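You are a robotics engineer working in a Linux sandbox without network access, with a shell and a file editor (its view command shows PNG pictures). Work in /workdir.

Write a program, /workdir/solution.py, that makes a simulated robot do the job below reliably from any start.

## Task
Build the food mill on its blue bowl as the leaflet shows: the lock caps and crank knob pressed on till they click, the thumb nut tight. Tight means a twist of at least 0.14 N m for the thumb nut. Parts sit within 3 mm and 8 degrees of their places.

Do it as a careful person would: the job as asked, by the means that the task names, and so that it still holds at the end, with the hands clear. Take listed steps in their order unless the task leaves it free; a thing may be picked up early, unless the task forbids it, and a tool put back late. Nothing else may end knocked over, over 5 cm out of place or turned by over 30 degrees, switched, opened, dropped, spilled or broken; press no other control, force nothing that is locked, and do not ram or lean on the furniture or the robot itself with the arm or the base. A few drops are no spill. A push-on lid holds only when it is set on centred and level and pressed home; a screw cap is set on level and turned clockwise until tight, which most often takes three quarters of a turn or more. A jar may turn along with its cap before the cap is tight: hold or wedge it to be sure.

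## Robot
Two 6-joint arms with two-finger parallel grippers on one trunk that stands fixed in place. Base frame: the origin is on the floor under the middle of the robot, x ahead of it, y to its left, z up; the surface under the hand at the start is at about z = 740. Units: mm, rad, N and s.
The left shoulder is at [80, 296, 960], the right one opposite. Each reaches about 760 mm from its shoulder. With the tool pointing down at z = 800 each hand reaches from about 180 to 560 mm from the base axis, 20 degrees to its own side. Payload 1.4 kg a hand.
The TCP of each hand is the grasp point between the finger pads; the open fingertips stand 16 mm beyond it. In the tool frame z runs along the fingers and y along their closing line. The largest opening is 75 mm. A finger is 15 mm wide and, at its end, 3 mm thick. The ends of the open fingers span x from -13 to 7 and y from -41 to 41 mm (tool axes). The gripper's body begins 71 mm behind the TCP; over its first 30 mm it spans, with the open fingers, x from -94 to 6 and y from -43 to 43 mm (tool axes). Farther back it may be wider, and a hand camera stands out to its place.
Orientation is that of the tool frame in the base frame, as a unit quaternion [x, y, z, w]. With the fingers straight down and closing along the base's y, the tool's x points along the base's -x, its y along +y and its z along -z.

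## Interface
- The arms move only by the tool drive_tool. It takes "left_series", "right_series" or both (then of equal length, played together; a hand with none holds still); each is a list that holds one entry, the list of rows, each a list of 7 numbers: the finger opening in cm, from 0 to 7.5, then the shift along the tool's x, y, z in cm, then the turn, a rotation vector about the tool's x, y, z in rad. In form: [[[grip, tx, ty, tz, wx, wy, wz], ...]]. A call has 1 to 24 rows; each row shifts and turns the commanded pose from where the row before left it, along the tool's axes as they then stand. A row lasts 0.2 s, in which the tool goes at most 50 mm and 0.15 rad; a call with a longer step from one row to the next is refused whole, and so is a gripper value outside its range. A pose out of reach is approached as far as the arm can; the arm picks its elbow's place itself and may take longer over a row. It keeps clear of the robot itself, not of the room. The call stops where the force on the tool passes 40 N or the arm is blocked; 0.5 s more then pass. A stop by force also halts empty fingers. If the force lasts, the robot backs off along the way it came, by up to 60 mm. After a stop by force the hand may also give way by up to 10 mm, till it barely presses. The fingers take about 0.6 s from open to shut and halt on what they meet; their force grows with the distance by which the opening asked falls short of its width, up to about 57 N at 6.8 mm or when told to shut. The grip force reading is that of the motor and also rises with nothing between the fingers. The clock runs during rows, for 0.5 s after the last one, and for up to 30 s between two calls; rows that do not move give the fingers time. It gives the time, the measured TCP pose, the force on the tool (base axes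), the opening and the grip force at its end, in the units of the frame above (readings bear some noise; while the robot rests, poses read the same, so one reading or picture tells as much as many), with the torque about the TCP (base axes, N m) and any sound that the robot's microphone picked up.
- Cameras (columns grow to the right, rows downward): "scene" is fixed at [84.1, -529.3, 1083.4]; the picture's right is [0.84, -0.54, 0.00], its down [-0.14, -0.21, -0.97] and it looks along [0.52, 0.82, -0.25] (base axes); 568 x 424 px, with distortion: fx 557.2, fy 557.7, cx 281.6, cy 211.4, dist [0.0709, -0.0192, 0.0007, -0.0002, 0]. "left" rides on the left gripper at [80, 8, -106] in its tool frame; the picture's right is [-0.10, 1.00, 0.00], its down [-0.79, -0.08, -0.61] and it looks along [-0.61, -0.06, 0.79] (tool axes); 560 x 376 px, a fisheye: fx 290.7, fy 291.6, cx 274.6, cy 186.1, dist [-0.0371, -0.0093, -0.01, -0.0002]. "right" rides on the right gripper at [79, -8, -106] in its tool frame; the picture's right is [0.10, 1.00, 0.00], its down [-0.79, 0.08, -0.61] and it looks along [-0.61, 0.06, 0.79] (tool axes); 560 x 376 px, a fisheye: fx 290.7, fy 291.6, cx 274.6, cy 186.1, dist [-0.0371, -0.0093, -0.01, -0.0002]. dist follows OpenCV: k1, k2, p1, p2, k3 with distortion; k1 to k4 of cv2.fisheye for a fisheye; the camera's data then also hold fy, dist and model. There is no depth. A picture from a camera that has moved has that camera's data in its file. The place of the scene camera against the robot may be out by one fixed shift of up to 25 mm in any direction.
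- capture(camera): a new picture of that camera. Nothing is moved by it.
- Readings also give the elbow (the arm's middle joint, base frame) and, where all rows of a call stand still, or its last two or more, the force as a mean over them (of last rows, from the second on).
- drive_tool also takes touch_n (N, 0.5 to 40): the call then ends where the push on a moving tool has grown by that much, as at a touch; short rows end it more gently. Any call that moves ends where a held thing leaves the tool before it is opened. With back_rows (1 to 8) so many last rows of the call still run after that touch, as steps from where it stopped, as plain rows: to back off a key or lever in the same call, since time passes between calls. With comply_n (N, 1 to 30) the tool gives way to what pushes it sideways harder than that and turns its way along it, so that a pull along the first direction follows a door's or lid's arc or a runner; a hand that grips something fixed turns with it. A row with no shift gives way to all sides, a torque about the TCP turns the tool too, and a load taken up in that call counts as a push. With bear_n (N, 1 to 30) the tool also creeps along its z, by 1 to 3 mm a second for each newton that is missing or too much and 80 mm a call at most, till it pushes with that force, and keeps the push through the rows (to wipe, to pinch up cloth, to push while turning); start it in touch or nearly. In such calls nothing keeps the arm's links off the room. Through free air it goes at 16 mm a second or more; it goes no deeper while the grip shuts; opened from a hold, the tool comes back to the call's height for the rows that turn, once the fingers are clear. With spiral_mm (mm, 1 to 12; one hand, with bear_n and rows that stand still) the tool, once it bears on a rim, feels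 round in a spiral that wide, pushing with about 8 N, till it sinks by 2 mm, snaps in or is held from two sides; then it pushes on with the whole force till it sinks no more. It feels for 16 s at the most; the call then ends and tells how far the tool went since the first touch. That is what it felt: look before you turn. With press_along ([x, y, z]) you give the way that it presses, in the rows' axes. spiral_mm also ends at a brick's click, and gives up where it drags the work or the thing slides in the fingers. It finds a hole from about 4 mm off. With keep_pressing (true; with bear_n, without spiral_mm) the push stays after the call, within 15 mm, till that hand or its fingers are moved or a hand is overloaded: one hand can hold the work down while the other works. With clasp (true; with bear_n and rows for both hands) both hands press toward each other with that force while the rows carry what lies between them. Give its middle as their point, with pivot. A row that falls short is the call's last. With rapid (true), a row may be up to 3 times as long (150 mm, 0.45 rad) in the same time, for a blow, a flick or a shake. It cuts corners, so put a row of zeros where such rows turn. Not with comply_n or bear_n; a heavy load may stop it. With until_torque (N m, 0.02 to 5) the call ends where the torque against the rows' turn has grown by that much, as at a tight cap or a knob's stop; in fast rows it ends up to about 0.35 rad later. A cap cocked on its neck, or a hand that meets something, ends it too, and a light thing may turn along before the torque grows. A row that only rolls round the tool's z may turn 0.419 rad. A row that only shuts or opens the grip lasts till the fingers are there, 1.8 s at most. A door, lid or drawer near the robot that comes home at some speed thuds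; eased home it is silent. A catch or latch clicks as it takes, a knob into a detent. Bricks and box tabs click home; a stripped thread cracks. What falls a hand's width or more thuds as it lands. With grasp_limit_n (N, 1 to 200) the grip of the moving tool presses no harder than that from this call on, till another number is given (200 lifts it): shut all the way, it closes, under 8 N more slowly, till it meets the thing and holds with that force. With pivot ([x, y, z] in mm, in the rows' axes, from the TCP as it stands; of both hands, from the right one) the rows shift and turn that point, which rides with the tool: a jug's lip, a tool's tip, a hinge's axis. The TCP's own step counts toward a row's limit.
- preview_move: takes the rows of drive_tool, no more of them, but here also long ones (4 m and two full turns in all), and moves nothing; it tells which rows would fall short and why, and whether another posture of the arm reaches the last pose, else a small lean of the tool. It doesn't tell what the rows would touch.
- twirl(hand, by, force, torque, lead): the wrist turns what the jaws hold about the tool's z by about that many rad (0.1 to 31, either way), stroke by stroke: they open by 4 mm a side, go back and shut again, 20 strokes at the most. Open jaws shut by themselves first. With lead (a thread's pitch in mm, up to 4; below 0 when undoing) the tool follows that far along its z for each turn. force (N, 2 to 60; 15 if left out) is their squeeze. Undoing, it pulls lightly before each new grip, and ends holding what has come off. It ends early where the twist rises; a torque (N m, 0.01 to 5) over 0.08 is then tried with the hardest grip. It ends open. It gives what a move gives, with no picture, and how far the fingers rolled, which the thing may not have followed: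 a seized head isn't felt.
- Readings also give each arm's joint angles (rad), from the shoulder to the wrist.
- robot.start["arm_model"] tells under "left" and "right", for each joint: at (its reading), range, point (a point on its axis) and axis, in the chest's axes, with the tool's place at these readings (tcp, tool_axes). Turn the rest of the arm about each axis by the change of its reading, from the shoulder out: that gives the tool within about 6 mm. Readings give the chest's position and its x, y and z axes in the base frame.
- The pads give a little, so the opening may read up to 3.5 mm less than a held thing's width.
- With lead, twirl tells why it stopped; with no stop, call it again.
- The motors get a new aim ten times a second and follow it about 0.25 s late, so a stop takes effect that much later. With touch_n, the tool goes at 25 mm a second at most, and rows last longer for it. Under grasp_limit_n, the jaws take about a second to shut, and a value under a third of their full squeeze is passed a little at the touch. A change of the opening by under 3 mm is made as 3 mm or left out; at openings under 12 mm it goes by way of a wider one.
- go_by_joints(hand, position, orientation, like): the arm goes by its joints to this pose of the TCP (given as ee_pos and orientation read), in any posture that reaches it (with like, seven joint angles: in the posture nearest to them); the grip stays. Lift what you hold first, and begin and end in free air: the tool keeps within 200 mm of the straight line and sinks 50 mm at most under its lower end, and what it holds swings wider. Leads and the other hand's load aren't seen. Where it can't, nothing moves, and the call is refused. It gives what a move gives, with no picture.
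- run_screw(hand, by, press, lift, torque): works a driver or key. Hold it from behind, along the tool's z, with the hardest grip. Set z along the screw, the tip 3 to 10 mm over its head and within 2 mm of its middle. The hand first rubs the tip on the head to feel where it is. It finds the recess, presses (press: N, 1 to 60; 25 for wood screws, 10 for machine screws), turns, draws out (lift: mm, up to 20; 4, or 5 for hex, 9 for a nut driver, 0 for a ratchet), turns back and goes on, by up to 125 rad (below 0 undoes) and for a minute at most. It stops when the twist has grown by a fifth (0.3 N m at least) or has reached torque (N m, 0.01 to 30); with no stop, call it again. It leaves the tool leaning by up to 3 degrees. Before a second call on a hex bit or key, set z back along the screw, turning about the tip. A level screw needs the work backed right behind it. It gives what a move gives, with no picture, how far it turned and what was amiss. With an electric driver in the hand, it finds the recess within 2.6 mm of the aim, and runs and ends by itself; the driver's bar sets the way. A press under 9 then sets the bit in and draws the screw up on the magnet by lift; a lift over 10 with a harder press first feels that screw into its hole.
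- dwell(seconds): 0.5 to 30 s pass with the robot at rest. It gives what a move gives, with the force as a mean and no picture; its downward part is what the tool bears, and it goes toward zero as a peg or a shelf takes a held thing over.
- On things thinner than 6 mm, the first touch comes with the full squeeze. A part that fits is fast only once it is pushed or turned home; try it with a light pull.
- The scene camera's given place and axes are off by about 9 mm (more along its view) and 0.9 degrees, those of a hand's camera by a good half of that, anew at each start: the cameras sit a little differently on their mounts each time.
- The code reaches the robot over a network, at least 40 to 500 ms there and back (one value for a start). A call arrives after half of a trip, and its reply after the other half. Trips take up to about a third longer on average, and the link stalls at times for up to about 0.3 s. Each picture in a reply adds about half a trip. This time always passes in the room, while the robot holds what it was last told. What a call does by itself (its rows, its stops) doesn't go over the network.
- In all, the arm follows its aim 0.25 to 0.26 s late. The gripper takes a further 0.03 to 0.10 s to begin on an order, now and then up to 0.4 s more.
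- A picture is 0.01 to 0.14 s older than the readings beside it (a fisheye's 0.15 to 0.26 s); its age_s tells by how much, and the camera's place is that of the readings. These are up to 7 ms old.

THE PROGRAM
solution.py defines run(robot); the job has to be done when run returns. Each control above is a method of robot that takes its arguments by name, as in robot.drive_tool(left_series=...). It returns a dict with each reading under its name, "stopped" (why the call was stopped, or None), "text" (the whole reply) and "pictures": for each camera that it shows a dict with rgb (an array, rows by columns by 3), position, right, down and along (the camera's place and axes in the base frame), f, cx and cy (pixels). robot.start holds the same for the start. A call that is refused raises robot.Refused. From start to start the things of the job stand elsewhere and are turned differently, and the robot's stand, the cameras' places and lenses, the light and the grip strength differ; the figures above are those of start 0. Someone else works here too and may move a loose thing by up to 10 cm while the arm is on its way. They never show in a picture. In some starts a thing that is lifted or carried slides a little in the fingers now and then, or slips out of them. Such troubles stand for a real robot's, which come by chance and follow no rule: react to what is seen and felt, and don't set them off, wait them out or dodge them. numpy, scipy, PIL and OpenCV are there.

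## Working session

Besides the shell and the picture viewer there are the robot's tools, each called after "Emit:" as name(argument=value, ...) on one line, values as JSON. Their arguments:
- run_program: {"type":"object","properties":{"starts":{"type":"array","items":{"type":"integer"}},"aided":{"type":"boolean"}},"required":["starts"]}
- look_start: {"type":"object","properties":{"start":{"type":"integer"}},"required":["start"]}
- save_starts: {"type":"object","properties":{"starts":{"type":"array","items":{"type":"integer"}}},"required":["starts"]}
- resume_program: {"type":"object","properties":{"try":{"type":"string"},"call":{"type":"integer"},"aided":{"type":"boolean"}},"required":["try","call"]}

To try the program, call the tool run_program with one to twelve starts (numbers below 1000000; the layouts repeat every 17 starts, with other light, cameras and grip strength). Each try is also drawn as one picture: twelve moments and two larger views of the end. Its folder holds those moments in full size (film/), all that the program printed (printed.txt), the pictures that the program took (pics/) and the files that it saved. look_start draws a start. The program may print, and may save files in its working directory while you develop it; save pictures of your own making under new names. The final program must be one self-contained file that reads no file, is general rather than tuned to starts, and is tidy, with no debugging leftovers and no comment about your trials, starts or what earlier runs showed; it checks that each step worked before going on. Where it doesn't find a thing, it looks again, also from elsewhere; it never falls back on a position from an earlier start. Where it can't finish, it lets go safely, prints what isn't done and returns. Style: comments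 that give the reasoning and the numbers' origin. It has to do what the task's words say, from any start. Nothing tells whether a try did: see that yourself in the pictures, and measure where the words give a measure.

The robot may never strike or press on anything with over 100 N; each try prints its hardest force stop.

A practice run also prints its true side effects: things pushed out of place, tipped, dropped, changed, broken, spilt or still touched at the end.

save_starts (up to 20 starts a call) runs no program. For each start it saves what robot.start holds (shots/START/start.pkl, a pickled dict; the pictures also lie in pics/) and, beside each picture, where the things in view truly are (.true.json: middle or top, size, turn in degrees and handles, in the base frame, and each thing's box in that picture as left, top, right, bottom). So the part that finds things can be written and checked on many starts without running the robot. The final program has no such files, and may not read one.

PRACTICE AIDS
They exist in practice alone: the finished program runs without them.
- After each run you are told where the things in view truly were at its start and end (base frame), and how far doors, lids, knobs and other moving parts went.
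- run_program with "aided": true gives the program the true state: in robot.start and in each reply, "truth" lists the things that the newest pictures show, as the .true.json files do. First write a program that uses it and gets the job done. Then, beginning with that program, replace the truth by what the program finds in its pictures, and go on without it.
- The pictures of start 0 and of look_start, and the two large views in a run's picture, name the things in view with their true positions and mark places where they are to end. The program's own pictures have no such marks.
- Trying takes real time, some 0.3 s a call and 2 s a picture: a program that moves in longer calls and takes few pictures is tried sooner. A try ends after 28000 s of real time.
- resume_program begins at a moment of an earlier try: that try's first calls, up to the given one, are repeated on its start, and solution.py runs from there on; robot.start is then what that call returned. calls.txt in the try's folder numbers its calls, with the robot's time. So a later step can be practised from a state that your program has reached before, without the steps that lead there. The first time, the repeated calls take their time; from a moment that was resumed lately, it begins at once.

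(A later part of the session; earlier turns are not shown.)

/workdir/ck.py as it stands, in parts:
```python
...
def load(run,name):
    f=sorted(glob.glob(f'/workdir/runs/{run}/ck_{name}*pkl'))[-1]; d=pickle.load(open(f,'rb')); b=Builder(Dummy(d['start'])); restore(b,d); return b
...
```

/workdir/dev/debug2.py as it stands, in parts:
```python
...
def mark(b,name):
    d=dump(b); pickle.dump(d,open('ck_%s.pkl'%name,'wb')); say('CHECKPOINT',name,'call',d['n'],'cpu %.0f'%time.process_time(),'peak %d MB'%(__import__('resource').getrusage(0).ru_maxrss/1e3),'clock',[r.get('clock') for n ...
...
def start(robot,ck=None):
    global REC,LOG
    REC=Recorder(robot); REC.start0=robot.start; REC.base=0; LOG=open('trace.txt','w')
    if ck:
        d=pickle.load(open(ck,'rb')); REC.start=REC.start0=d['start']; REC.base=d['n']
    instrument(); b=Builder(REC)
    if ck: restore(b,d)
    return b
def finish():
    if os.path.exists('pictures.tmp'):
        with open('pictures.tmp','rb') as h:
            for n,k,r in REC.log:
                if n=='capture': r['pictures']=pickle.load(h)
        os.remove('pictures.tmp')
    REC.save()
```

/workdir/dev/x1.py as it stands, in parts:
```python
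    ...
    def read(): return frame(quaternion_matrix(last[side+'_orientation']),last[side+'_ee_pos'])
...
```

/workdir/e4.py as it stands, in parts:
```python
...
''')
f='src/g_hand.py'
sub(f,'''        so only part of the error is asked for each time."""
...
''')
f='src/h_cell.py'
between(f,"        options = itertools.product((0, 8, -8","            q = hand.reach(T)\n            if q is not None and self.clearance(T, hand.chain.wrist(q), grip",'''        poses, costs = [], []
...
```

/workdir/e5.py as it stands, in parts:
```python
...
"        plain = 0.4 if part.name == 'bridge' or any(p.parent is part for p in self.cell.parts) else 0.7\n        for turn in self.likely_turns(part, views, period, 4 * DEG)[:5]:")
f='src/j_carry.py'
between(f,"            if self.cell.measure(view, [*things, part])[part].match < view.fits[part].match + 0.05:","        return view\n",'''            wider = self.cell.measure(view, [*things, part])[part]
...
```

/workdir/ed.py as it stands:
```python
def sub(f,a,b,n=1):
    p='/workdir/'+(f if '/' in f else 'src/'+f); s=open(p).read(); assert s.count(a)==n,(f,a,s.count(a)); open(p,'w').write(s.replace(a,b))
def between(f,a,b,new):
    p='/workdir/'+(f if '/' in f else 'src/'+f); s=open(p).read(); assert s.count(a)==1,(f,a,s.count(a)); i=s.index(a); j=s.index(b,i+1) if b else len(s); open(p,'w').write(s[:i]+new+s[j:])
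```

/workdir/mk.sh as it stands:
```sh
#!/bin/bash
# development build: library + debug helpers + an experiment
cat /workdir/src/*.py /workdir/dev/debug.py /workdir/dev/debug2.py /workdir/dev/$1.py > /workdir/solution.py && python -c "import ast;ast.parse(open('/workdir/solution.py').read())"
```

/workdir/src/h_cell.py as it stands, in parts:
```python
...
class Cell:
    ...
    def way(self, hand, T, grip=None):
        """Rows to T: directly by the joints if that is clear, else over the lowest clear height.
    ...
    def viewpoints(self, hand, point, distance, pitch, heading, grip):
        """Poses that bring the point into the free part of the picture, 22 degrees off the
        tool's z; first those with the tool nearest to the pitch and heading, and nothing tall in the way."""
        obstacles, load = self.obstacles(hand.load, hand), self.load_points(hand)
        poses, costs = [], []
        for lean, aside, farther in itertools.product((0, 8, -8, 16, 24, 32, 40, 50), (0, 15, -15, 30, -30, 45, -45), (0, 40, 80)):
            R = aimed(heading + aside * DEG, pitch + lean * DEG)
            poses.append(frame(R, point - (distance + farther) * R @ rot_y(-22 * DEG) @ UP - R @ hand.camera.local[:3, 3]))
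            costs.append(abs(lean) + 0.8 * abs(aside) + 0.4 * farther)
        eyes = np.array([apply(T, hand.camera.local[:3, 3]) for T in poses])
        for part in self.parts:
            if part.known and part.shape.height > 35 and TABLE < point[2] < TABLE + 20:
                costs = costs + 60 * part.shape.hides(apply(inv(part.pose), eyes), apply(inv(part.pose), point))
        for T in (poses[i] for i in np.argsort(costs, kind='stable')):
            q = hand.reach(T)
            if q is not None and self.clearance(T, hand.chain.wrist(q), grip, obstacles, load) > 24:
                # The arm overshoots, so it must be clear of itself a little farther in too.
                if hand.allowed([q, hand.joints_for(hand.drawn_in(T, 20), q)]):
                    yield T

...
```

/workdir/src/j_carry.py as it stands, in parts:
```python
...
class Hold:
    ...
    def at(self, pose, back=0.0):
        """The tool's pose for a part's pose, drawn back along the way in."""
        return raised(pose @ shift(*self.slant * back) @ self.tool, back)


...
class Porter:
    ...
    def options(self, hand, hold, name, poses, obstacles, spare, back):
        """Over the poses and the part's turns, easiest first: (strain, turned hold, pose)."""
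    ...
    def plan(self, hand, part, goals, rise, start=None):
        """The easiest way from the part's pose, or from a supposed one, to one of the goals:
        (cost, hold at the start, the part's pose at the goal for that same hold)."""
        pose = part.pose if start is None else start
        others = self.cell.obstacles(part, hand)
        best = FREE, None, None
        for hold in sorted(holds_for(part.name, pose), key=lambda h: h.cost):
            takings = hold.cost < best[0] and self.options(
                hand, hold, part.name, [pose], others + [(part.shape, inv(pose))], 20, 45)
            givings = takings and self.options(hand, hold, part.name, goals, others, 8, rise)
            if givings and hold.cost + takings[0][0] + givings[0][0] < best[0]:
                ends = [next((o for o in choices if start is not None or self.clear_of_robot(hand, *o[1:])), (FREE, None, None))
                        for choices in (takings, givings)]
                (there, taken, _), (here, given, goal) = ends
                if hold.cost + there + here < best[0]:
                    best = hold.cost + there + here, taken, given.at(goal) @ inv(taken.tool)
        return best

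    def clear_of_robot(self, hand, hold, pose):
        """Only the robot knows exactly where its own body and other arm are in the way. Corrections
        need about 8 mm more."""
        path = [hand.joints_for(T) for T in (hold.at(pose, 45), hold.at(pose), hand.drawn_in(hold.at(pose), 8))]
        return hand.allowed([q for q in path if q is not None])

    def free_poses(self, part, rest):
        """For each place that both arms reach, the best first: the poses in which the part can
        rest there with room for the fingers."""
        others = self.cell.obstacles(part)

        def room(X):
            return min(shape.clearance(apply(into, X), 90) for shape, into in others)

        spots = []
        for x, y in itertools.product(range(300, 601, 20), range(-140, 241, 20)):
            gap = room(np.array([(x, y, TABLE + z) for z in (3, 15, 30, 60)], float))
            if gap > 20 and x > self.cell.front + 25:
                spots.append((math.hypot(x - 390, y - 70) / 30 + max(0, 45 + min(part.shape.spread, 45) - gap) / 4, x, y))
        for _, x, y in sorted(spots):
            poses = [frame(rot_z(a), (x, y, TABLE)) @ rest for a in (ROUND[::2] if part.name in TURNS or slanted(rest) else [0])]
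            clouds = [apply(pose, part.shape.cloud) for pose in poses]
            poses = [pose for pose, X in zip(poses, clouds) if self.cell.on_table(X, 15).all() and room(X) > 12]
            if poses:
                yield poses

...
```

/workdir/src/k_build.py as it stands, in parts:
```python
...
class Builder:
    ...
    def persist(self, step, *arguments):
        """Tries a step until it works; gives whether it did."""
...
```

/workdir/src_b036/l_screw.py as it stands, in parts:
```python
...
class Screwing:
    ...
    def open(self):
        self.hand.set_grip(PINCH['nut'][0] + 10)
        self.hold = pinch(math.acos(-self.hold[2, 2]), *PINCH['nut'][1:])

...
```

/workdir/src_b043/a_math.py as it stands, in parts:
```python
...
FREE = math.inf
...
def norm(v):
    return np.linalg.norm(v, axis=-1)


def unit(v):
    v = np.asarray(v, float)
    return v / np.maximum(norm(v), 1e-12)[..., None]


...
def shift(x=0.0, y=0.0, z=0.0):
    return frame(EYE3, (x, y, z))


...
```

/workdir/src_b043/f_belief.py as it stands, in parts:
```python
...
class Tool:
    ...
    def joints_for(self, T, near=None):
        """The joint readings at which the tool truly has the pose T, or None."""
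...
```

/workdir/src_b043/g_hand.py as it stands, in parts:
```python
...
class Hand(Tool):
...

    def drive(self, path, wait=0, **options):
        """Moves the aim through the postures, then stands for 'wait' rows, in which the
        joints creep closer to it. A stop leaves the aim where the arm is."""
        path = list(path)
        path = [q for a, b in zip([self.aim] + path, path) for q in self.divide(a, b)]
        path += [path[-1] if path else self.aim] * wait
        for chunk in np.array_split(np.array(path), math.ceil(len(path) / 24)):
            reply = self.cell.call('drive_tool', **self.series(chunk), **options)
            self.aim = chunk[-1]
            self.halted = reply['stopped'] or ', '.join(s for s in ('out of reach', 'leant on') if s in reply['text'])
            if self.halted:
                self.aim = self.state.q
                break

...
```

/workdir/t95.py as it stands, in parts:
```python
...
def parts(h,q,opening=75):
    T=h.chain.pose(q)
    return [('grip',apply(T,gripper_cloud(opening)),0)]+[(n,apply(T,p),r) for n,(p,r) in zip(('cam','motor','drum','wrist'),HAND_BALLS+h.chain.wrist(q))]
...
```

```bash
cd /workdir; python - <<'E'
from ed import *
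sub('src/g_hand.py','''    def drawn_in(self, T, mm):
        """The pose shifted toward the arm's foot."""
        return shift(*mm * unit((self.chain.foot - T[:3, 3]) * (1, 1, 0))) @ T

''','')
sub('src/g_hand.py','''    def drive(self, path, wait=0, **options):''','''    def clear_of_robot(self, poses, mm):
        """Whether the robot allows the poses, and the last one even so many mm nearer to the arm's foot."""
        inward = mm * unit((self.chain.foot - poses[-1][:3, 3]) * (1, 1, 0))
        path = [self.joints_for(T) for T in (*poses, shift(*inward) @ poses[-1])]
        return self.allowed([q for q in path if q is not None])

    def drive(self, path, wait=0, **options):''')
between('src/j_carry.py','    def clear_of_robot(self, hand, hold, pose):','    def free_poses','''    def first_allowed(self, hand, options):
        """Only the robot knows exactly where its own body and other arm are in the way. Corrections
        need about 8 mm more."""
        allowed = (option for option in options if hand.clear_of_robot([option[1].at(option[2], b) for b in (45, 0)], 8))
        return next(allowed, (FREE, None, None))

''')
sub('src/j_carry.py','''                ends = [next((o for o in choices if start is not None or self.clear_of_robot(hand, *o[1:])), (FREE, None, None))
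                        for choices in (takings, givings)]
''','''                ends = [self.first_allowed(hand, options) if start is None else options[0] for options in (takings, givings)]
''')
sub('src/h_cell.py','''                if hand.allowed([q, hand.joints_for(hand.drawn_in(T, 20), q)]):''','''                if hand.clear_of_robot([T], 20):''')
E
sed -n 146,170p src/j_carry.py; cat ed.py
cat > dev/res.py <<'E'
def run(robot):
    import glob
    global ATTEMPTS
    ATTEMPTS=3
    for ck in [f for p in open('/workdir/resume.txt').read().split() for f in glob.glob('/workdir/runs/'+p+'*.pkl')]:
        N=pickle.load(open(ck,'rb'))['nodes']; H=[n for n in N if 'state' in n]
        if max(norm(n['state'][0][:3,3]-robot.start[s+'_ee_pos']) for n,s in zip(H,('left','right')))<1: break
    else: return print('no checkpoint')
    b=start(robot,ck); i=int(os.path.basename(ck).split('_')[1]); n=int(open('/workdir/count.txt').read())
    try:
        for p in b.cell.parts[i:i+n]:
            b.cell.clicked=False
            if not b.persist(b.mount,p): print('FAILED',p.name); break
            b.done.append(p)
        b.persist(b.clear_hands)
    except Exception as e:
        import traceback; traceback.print_exc()
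    finally: mark(b,'end'); finish()
E
echo "044_start111/ck_10_748 044_start106/ck_2_102" > resume.txt; echo 1 > count.txt; ./mk.sh res
```

```text
        pose = part.pose if start is None else start
        others = self.cell.obstacles(part, hand)
        best = FREE, None, None
        for hold in sorted(holds_for(part.name, pose), key=lambda h: h.cost):
            takings = hold.cost < best[0] and self.options(
                hand, hold, part.name, [pose], others + [(part.shape, inv(pose))], 20, 45)
            givings = takings and self.options(hand, hold, part.name, goals, others, 8, rise)
            if givings and hold.cost + takings[0][0] + givings[0][0] < best[0]:
                ends = [self.first_allowed(hand, options) if start is None else options[0] for options in (takings, givings)]
                (there, taken, _), (here, given, goal) = ends
                if hold.cost + there + here < best[0]:
                    best = hold.cost + there + here, taken, given.at(goal) @ inv(taken.tool)
        return best

    def first_allowed(self, hand, options):
        """Only the robot knows exactly where its own body and other arm are in the way. Corrections
        need about 8 mm more."""
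        allowed = (option for option in options if hand.clear_of_robot([option[1].at(option[2], b) for b in (45, 0)], 8))
        return next(allowed, (FREE, None, None))

    def free_poses(self, part, rest):
        """For each place that both arms reach, the best first: the poses in which the part can
        rest there with room for the fingers."""
        others = self.cell.obstacles(part)

def sub(f,a,b,n=1):
    p='/workdir/'+(f if '/' in f else 'src/'+f); s=open(p).read(); assert s.count(a)==n,(f,a,s.count(a)); open(p,'w').write(s.replace(a,b))
def between(f,a,b,new):
    p='/workdir/'+(f if '/' in f else 'src/'+f); s=open(p).read(); assert s.count(a)==1,(f,a,s.count(a)); i=s.index(a); j=s.index(b,i+1) if b else len(s); open(p,'w').write(s[:i]+new+s[j:])
```

Emit:
resume_program(try="044_start111", call=994, aided=true)

```text
start 111: the program ran to its end; ended at 1747 s after 429 calls; force stops 0; side effects: none; picture: runs/046_start111/film.png
truly, at the start (base frame, mm): mill bowl middle [490.0, 76.0, 771.0], turned -91.0 degrees; mill hopper middle [518.0, 280.0, 786.0], turned -79.0 degrees; sieve disc middle [587.0, -210.0, 754.0], turned 17.0 degrees; mill rotor middle [350.0, -18.0, 790.0], turned 109.0 degrees; rotor spring middle [518.0, -112.0, 750.0], turned 147.0 degrees; spring collar middle [265.0, 171.0, 745.0], turned 112.0 degrees; mill bridge middle [334.0, -214.0, 745.0], turned 8.0 degrees; mill crank middle [355.0, 346.0, 753.0], turned -139.0 degrees; lock cap middle [338.0, 244.0, 748.0], turned 1.0 degrees; lock cap middle [394.0, -130.0, 748.0], turned -56.0 degrees; thumb nut middle [239.0, -22.0, 751.0], turned 36.0 degrees; crank knob middle [296.0, 93.0, 751.0], turned -89.0 degrees; annatto tin middle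 [373.0, -343.0, 764.0], turned -91.0 degrees; red tin lid middle [288.0, -341.0, 746.0], turned -91.0 degrees; thyme tin middle [372.0, -423.0, 764.0], turned -91.0 degrees; orange tin lid middle [287.0, -421.0, 746.0], turned -91.0 degrees
truly, at the end (base frame, mm): mill bowl middle [489.0, 77.0, 771.0], turned -92.0 degrees; mill hopper middle [490.0, 76.0, 830.0], turned -47.0 degrees; sieve disc middle [490.0, 77.0, 801.0], turned 50.0 degrees; mill rotor middle [489.0, 77.0, 840.0], turned 19.0 degrees; mill bridge middle [490.0, 77.0, 860.0], turned -47.0 degrees; mill crank middle [498.0, 100.0, 881.0], turned 68.0 degrees; lock cap middle [440.0, 129.0, 873.0], turned -17.0 degrees; lock cap middle [540.0, 23.0, 873.0], turned -29.0 degrees; thumb nut middle [489.0, 77.0, 890.0], turned 1.0 degrees; crank knob middle [296.0, 93.0, 751.0], turned -89.0 degrees; thyme tin middle [372.0, -423.0, 764.0], turned -91.0 degrees; orange tin lid middle [287.0, -421.0, 746.0], turned -91.0 degrees; annatto tin middle [373.0, -343.0, 764.0], turned -91.0 degrees; red tin lid middle [288.0, -341.0, 746.0], turned -91.0 degrees; chili tin middle [371.0, -503.0, 764.0], turned -91.0 degrees; green tin lid middle [286.0, -501.0, 746.0], turned -91.0 degrees
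```

Emit:
resume_program(try="044_start106", call=142, aided=true)

```text
start 106: the program ran to its end; ended at 502 s after 197 calls; force stops 0; side effects: none; picture: runs/047_start106/film.png
truly, at the start (base frame, mm): mill bowl middle [561.0, 208.0, 771.0], turned -68.0 degrees; mill hopper middle [624.0, 386.0, 786.0], turned -79.0 degrees; sieve disc middle [636.0, -104.0, 754.0], turned 42.0 degrees; mill rotor middle [495.0, -54.0, 790.0], turned -135.0 degrees; rotor spring middle [502.0, 317.0, 750.0], turned 2.0 degrees; spring collar middle [494.0, 79.0, 745.0], turned -9.0 degrees; mill bridge middle [404.0, -101.0, 745.0], turned 137.0 degrees; mill crank middle [410.0, 323.0, 753.0], turned -44.0 degrees; lock cap middle [415.0, 51.0, 748.0], turned -160.0 degrees; lock cap middle [558.0, -2.0, 748.0], turned -54.0 degrees; thumb nut middle [465.0, 137.0, 751.0], turned -6.0 degrees; crank knob middle [512.0, 28.0, 751.0], turned 144.0 degrees; red tin lid middle [394.0, -235.0, 746.0], turned -91.0 degrees; annatto tin middle [479.0, -237.0, 764.0], turned -91.0 degrees; orange tin lid middle [393.0, -315.0, 746.0], turned -91.0 degrees; thyme tin middle [478.0, -317.0, 764.0], turned -91.0 degrees
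truly, at the end (base frame, mm): mill bowl middle [566.0, 207.0, 771.0], turned -69.0 degrees; mill hopper middle [567.0, 207.0, 830.0], turned -162.0 degrees; sieve disc middle [568.0, 206.0, 801.0], turned 14.0 degrees; mill rotor middle [495.0, -54.0, 790.0], turned -135.0 degrees; rotor spring middle [502.0, 317.0, 750.0], turned 2.0 degrees; spring collar middle [494.0, 79.0, 745.0], turned -9.0 degrees; mill bridge middle [404.0, -101.0, 745.0], turned 137.0 degrees; mill crank middle [410.0, 323.0, 753.0], turned -44.0 degrees; lock cap middle [415.0, 51.0, 748.0], turned -160.0 degrees; lock cap middle [558.0, -2.0, 748.0], turned -54.0 degrees; thumb nut middle [465.0, 137.0, 751.0], turned -6.0 degrees; crank knob middle [512.0, 28.0, 751.0], turned 144.0 degrees; green tin lid middle [392.0, -395.0, 746.0], turned -91.0 degrees; orange tin lid middle [393.0, -315.0, 746.0], turned -91.0 degrees; chili tin middle [477.0, -397.0, 764.0], turned -91.0 degrees; thyme tin middle [478.0, -317.0, 764.0], turned -91.0 degrees
```

```bash
cd /workdir; grep -v "look \|stroke\|nut over\|seen at\|hover" runs/046_start111/trace.txt | cut -c1-170 | head -30; echo; grep -v "look \|seen at" runs/047_start106/trace.txt | cut -c1-190 | head -50; echo; grep -h -B3 -A3 "force on the tool" runs/044_start109/trace.txt | cut -c1-260;  grep -n "!!" runs/044_start109/trace.txt | cut -c1-260
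```

```text
[0] == nut
[0] CHECKPOINT 10_0 call 994 cpu 1 peak 97 MB clock []
[6]  mill hopper est [490.4  72.8 830.1] y136 t0.2 z784.0 true [489  75 830] y-44 t0 z784
[13]  crank askew 0.3 (true 0) crank -164/-163 rotor 136/137 sd 0.4 nut-rot -88
[13] SEARCH nut
[23]  find True nut est [245.9 -28.2 750.8] y-0 t0.0 z740.0 true [244 -23 751] y49 t0 z740
[31]  pick left pitch 22 nut est [245.9 -27.  750.8] y-0 t0.0 z740.0 true [244 -23 751] y49 t0 z740
[41]  picked left open 25.5 slid [-0.2 -0.1  0.  -0.8  0.3 -0. ]
[68]  lower nut -> -0.2 at [ 1.2 -1.4 -2.4] F [-0.45  0.59  6.18]
[69] CHECKPOINT screw call 1107 cpu 12 peak 210 MB clock [1252.7]
[69]   widest -70
[76]   widest -70
[76]   widest 70
[238]  friction 0.060 pitch 14
[238] CHECKPOINT tighten call 1279 cpu 15 peak 210 MB clock [1555.5]
[381] CHECKPOINT end call 1423 cpu 17 peak 210 MB clock [1746.8]

[0] == disc
[0] CHECKPOINT 2_0 call 142 cpu 0 peak 99 MB clock []
[0]  tight way left 0.74
[5]  pick right pitch 50 disc est [ 638.1 -107.1  754. ] y0 t0.3 z739.8 true [ 636 -104  754] y42 t0 z740
[16]  picked right open 10.6 slid [-0.6 -0.2 -0.6 -0.1  0.1 -0. ]
[20]   hover miss [-1.1  0.1 -1.5] F [-3.62 -2.86  0.74]
[24]  lower disc -> 0.4 at [ 5.6  2.  -1.1] F [-1.09 -0.81  5.7 ]
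[32]  pick left pitch 40 disc est [605.1  81.4 754.2] y-14 t0.0 z740.0 true [604  84 754] y26 t0 z740
[43]  picked left open 10.6 slid [-0.4 -0.3 -0.1 -0.2  0.4 -0. ]
[48]   hover miss [ 0.1 -0.8 -0.6] F [ 0.1  -0.46  0.81]
[51]  lower disc -> 3.2 at [ 4.8 -1.4  0.4] F [-3.62  1.45 10.17]
[56]  pick left pitch 28 disc est [405.9 199.2 754.2] y-36 t0.1 z739.9 true [406 198 754] y3 t0 z740
[65]  picked left open 10.8 slid [ 0.3 -0.   0.3 -0.2  0.5 -0. ]
[65]  tight way left 0.76
[80]   hover miss [-0.8  0.3 -0.4] F [-6.21  1.77  0.3 ]
[89]   hover miss [-0.8  0.  -1.7] F [-0.73  0.58 -2.34]
[98]   hover miss [ 0.5 -0.1  1.1] F [-1.37  0.58  0.5 ]
[99]   SURPRISE l hopper
[106]   hover miss [ 0.3 -0.2  0.3] F [-1.33  1.4  -0.54]
[111]  lower disc -> 1.5 at [ 0.4 -0.8  0.2] F [-5.86  1.83  3.56]
[112]   !! ["left hand out of reach, approached as far as the arm can: row 1 (row 1: the arm can't take that pose from this posture; short by 0.0 mm and 0.07 rad)"]
[117]  left disc est [567.9 206.6 801.1] y-28 t0.8 z786.8 true [568 206 801] y14 t0 z787 | hopper est [566.7 207.  830.3] y18 t0.1 z784.2 true [567 207 830] y-162 t0 z784
[119] CHECKPOINT end call 339 cpu 31 peak 165 MB clock [501.4]

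[1088]   look l bow:0.78 kno:0.84
[1089]   hover miss [-0.4  0.4 -0.5] F [0.09 0.19 1.18]
[1093]  lower knob -> 1.8 at [ 0.4  0.5 -2.8] F [-5.41  3.65 16.72]
[1094]   !! ['stopped in row 1 (left hand): the force on the tool passed its limit at 40 N (the readings are from after the stop); the commanded pose is now the measured one']
[1098]   look l bow:0.83 hop:0.95 kno:0.90
[1100]   look l bow:0.80 hop:0.95 kno:0.92
[1100]  pick left pitch 14 knob est [380.2  60.7 750.9] y149 t90.0 z750.9 true [381  60 751] y60 t90 z738
40:[109]   !! ['stopped in row 4 (right hand): the held thing left the tool; the commanded pose is now the measured one']
141:[355]   !! ['the left tool went since the first touch: [0.3, -0.1, -21.6]', 'stopped in row 2 (left hand): it sank and bears again, or is held from two sides; the commanded pose is now the measured one']
224:[568]   !! ['heard: snap']
259:[649]   !! ['heard: snap']
379:[1094]   !! ['stopped in row 1 (left hand): the force on the tool passed its limit at 40 N (the readings are from after the stop); the commanded pose is now the measured one']
412:[1188]   !! ['heard: snap']
```

```bash
cd /workdir; sed -n 366,392p runs/044_start109/trace.txt | cut -c1-190; python - <<'E'
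import pickle
L=pickle.load(open('runs/044_start109/log.pkl','rb'))['log']
for i in range(1088,1097):
    n,k,r=L[i]; print(i+1,n,r.get('left_ee_pos'),r.get('left_opening'),r.get('left_wrist_force'),r.get('left_mean force'),r.get('left_orientation'))
E
grep -h -B8 -A30 "SETBACK the knob sits" runs/044_start107/trace.txt | cut -c1-190
```

```text
[1064]   look l bow:0.85 hop:0.78 bri:0.75
[1067]   look l bow:0.90! hop:0.81 bri:0.74
[1067]  crank askew -2.6 (true -3) crank -143/-143 rotor -20/160 sd 0.4 nut-rot 88
[1069]   look l bow:0.68 kno:0.88
[1072]   look l bow:0.73 kno:0.92
[1073]  pick left pitch 22 knob est [385.2 487.4 750.9] y19 t89.9 z750.9 true [390 483 751] y-162 t88 z739
[1076]   look l kno:0.79
[1078]   look l kno:0.85
[1085]   look l kno:0.74
[1085]  picked left open 20.8 slid [ 0.3 -0.4  0.4 -0.1  1.3 -0. ]
[1088]   look l bow:0.78 kno:0.84
[1089]   hover miss [-0.4  0.4 -0.5] F [0.09 0.19 1.18]
[1093]  lower knob -> 1.8 at [ 0.4  0.5 -2.8] F [-5.41  3.65 16.72]
[1094]   !! ['stopped in row 1 (left hand): the force on the tool passed its limit at 40 N (the readings are from after the stop); the commanded pose is now the measured one']
[1098]   look l bow:0.83 hop:0.95 kno:0.90
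[1100]   look l bow:0.80 hop:0.95 kno:0.92
[1100]  pick left pitch 14 knob est [380.2  60.7 750.9] y149 t90.0 z750.9 true [381  60 751] y60 t90 z738
[1104]   look l bow:0.74 kno:0.80
[1106]   look l kno:0.79
[1112]   look l bow:0.78 kno:0.90
[1112]  picked left open 20.7 slid [-0.  -0.2  0.3 -0.5  0.2  0. ]
[1116]   look l bow:0.00! hop:0.93 bri:0.79 cra:0.97 kno:0.82
[1119]   look r bow:0.94 hop:0.69 bri:0.88 cra:0.89 kno:0.84
[1122]   look l bow:0.00! hop:0.82 bri:0.86 cra:0.92 kno:0.84
[1124]   look r bow:0.92 hop:0.69 bri:0.86 cra:0.82 kno:0.82
[1124]   seen at [48.6 -1.4 34.5] tilt 1.6 play 0.20
[1130]   hover miss [ 0.3 -0.5 -0.8] F [ 0.57 -0.11 -1.38]
1089 drive_tool [377.7, 52.7, 769.1] 20.8 [0.5, 0.2, 1.3] [0.09, 0.19, 1.18] [0.263, 0.935, -0.076, 0.228]
1090 drive_tool [377.4, 52.9, 766.2] 20.8 [-1.0, 0.4, 1.3] [-0.5, 0.05, 1.47] [0.263, 0.934, -0.076, 0.228]
1091 drive_tool [377.7, 53.1, 762.3] 20.8 [-1.9, -0.1, 0.5] [-1.7, 0.79, 0.84] [0.263, 0.935, -0.075, 0.227]
1092 drive_tool [377.9, 52.7, 761.7] 20.8 [-1.8, 1.7, 4.9] [-1.83, 1.65, 4.4] [0.263, 0.935, -0.075, 0.227]
1093 drive_tool [377.4, 51.3, 760.7] 20.8 [-3.3, 2.7, 17.4] [-5.41, 3.65, 16.72] [0.263, 0.935, -0.072, 0.227]
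1094 drive_tool [379.0, 52.3, 761.5] 26.6 [1.0, 0.7, 5.8] [-4.99, 3.51, 17.14] [0.263, 0.935, -0.069, 0.228]
1095 drive_tool [380.5, 54.7, 761.7] 34.4 [-1.2, 2.4, 7.1] [-0.29, 1.87, 6.5] [0.263, 0.935, -0.063, 0.23]
1096 drive_tool [378.7, 54.5, 796.7] 34.6 [0.9, 0.3, -1.8] [0.16, -0.09, -1.81] [0.264, 0.934, -0.066, 0.231]
1097 drive_tool [350.6, 55.8, 850.0] 74.5 [0.8, -0.9, -1.5] [0.4, -0.12, -1.04] [0.318, 0.935, -0.06, 0.143]
[1152]   look l bow:0.00! hop:0.88 bri:0.76 cra:0.89 kno:0.80
[1154]   look r bow:0.86! hop:0.72 bri:0.93 cra:0.68 kno:0.93
[1154]   seen at [47.2  0.1 28.4] tilt 1.0 play 0.06
[1165]  lower knob -> -0.2 at [ 5.4 -3.8 -2. ] F [-4.15  0.43  7.18]
[1169]   look l bow:0.00! hop:0.92 bri:0.76 cra:0.87 kno:0.77
[1171]   look r bow:0.87! hop:0.76 bri:0.92 cra:0.75 kno:0.60
[1173]   look l bow:0.79! hop:0.78 bri:0.79 cra:0.84 kno:0.68
[1175]   look l bow:0.79! hop:0.81 bri:0.80 cra:0.85 kno:0.85
[1175] SETBACK the knob sits 1.7 mm high and leans by 7 degrees
[1175] WITHDRAW left None False
[1179] WITHDRAW right None False
[1183] == knob
[1183] CHECKPOINT 11_1183 call 1449 cpu 74 peak 237 MB clock [1757.9]
[1187]   look l bow:0.58! hop:0.79 bri:0.84
[1189]   look l bow:0.90 hop:0.84 bri:0.77
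[1189]  mill hopper est [537.5 166.7 830.3] y-20 t0.1 z784.2 true [539 165 830] y160 t0 z784
[1191]   look l bow:0.66! hop:0.80 bri:0.84
[1193]   look l bow:0.81! hop:0.81 bri:0.82
[1195]   look l bow:0.88! hop:0.84 bri:0.73
[1195]  crank askew -1.4 (true -2) crank -143/-143 rotor -21/159 sd 0.4 nut-rot -4
[1197]   look l hop:0.87 bri:0.84 bow:0.79! kno:0.69
[1198]   look l bow:0.82! hop:0.90 bri:0.86 cra:0.85 kno:0.73
[1199]   look r cra:0.00! kno:0.00!
[1202]   look l bow:0.88! hop:0.81 bri:0.82 cra:0.84 kno:0.61
[1202]  left knob est [501.9 137.1 889.8] y-7 t1.2 z874.1 true [503 137 891] y-175 t1 z875 | hopper est [537.6 166.4 830.3] y-20 t0.1 z784.2 true [539 165 830] y160 t0 z784
[1202]  PRESS TOP
[1204]   look l bow:0.00! hop:0.82 bri:0.86 kno:0.65
[1206]   look l bow:0.00! hop:0.84 bri:0.84 kno:0.75
[1215]   !! ['heard: snap']
[1216]  pressed True [[1.05, -0.48, 1.33], [-1.57, -1.8, 12.8], [-2.82, -0.82, 16.16], [-0.84, -1.06, 7.28]]
[1220]   look l bow:0.72! hop:0.81 bri:0.87
[1222]   look l bow:0.77! hop:0.85 bri:0.76
[1224]   look l bow:0.88! hop:0.84 bri:0.69
[1224]  crank askew -0.1 (true 0) crank -141/-141 rotor -21/159 sd 0.4 nut-rot -4
[1225] CHECKPOINT end call 1519 cpu 80 peak 238 MB clock [1830.4]
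```

```bash
cd /workdir; ./mk.sh full; cp -r src src_b048; cat show.sh
```

```text
#!/bin/bash
# condensed trace
grep -vE "  look|hover miss|seen at|CHECKPOINT" /workdir/runs/$1/trace.txt | sed -E 's/hopper est.*true/hop/; s/true z//' | cut -c1-${2:-170}
```

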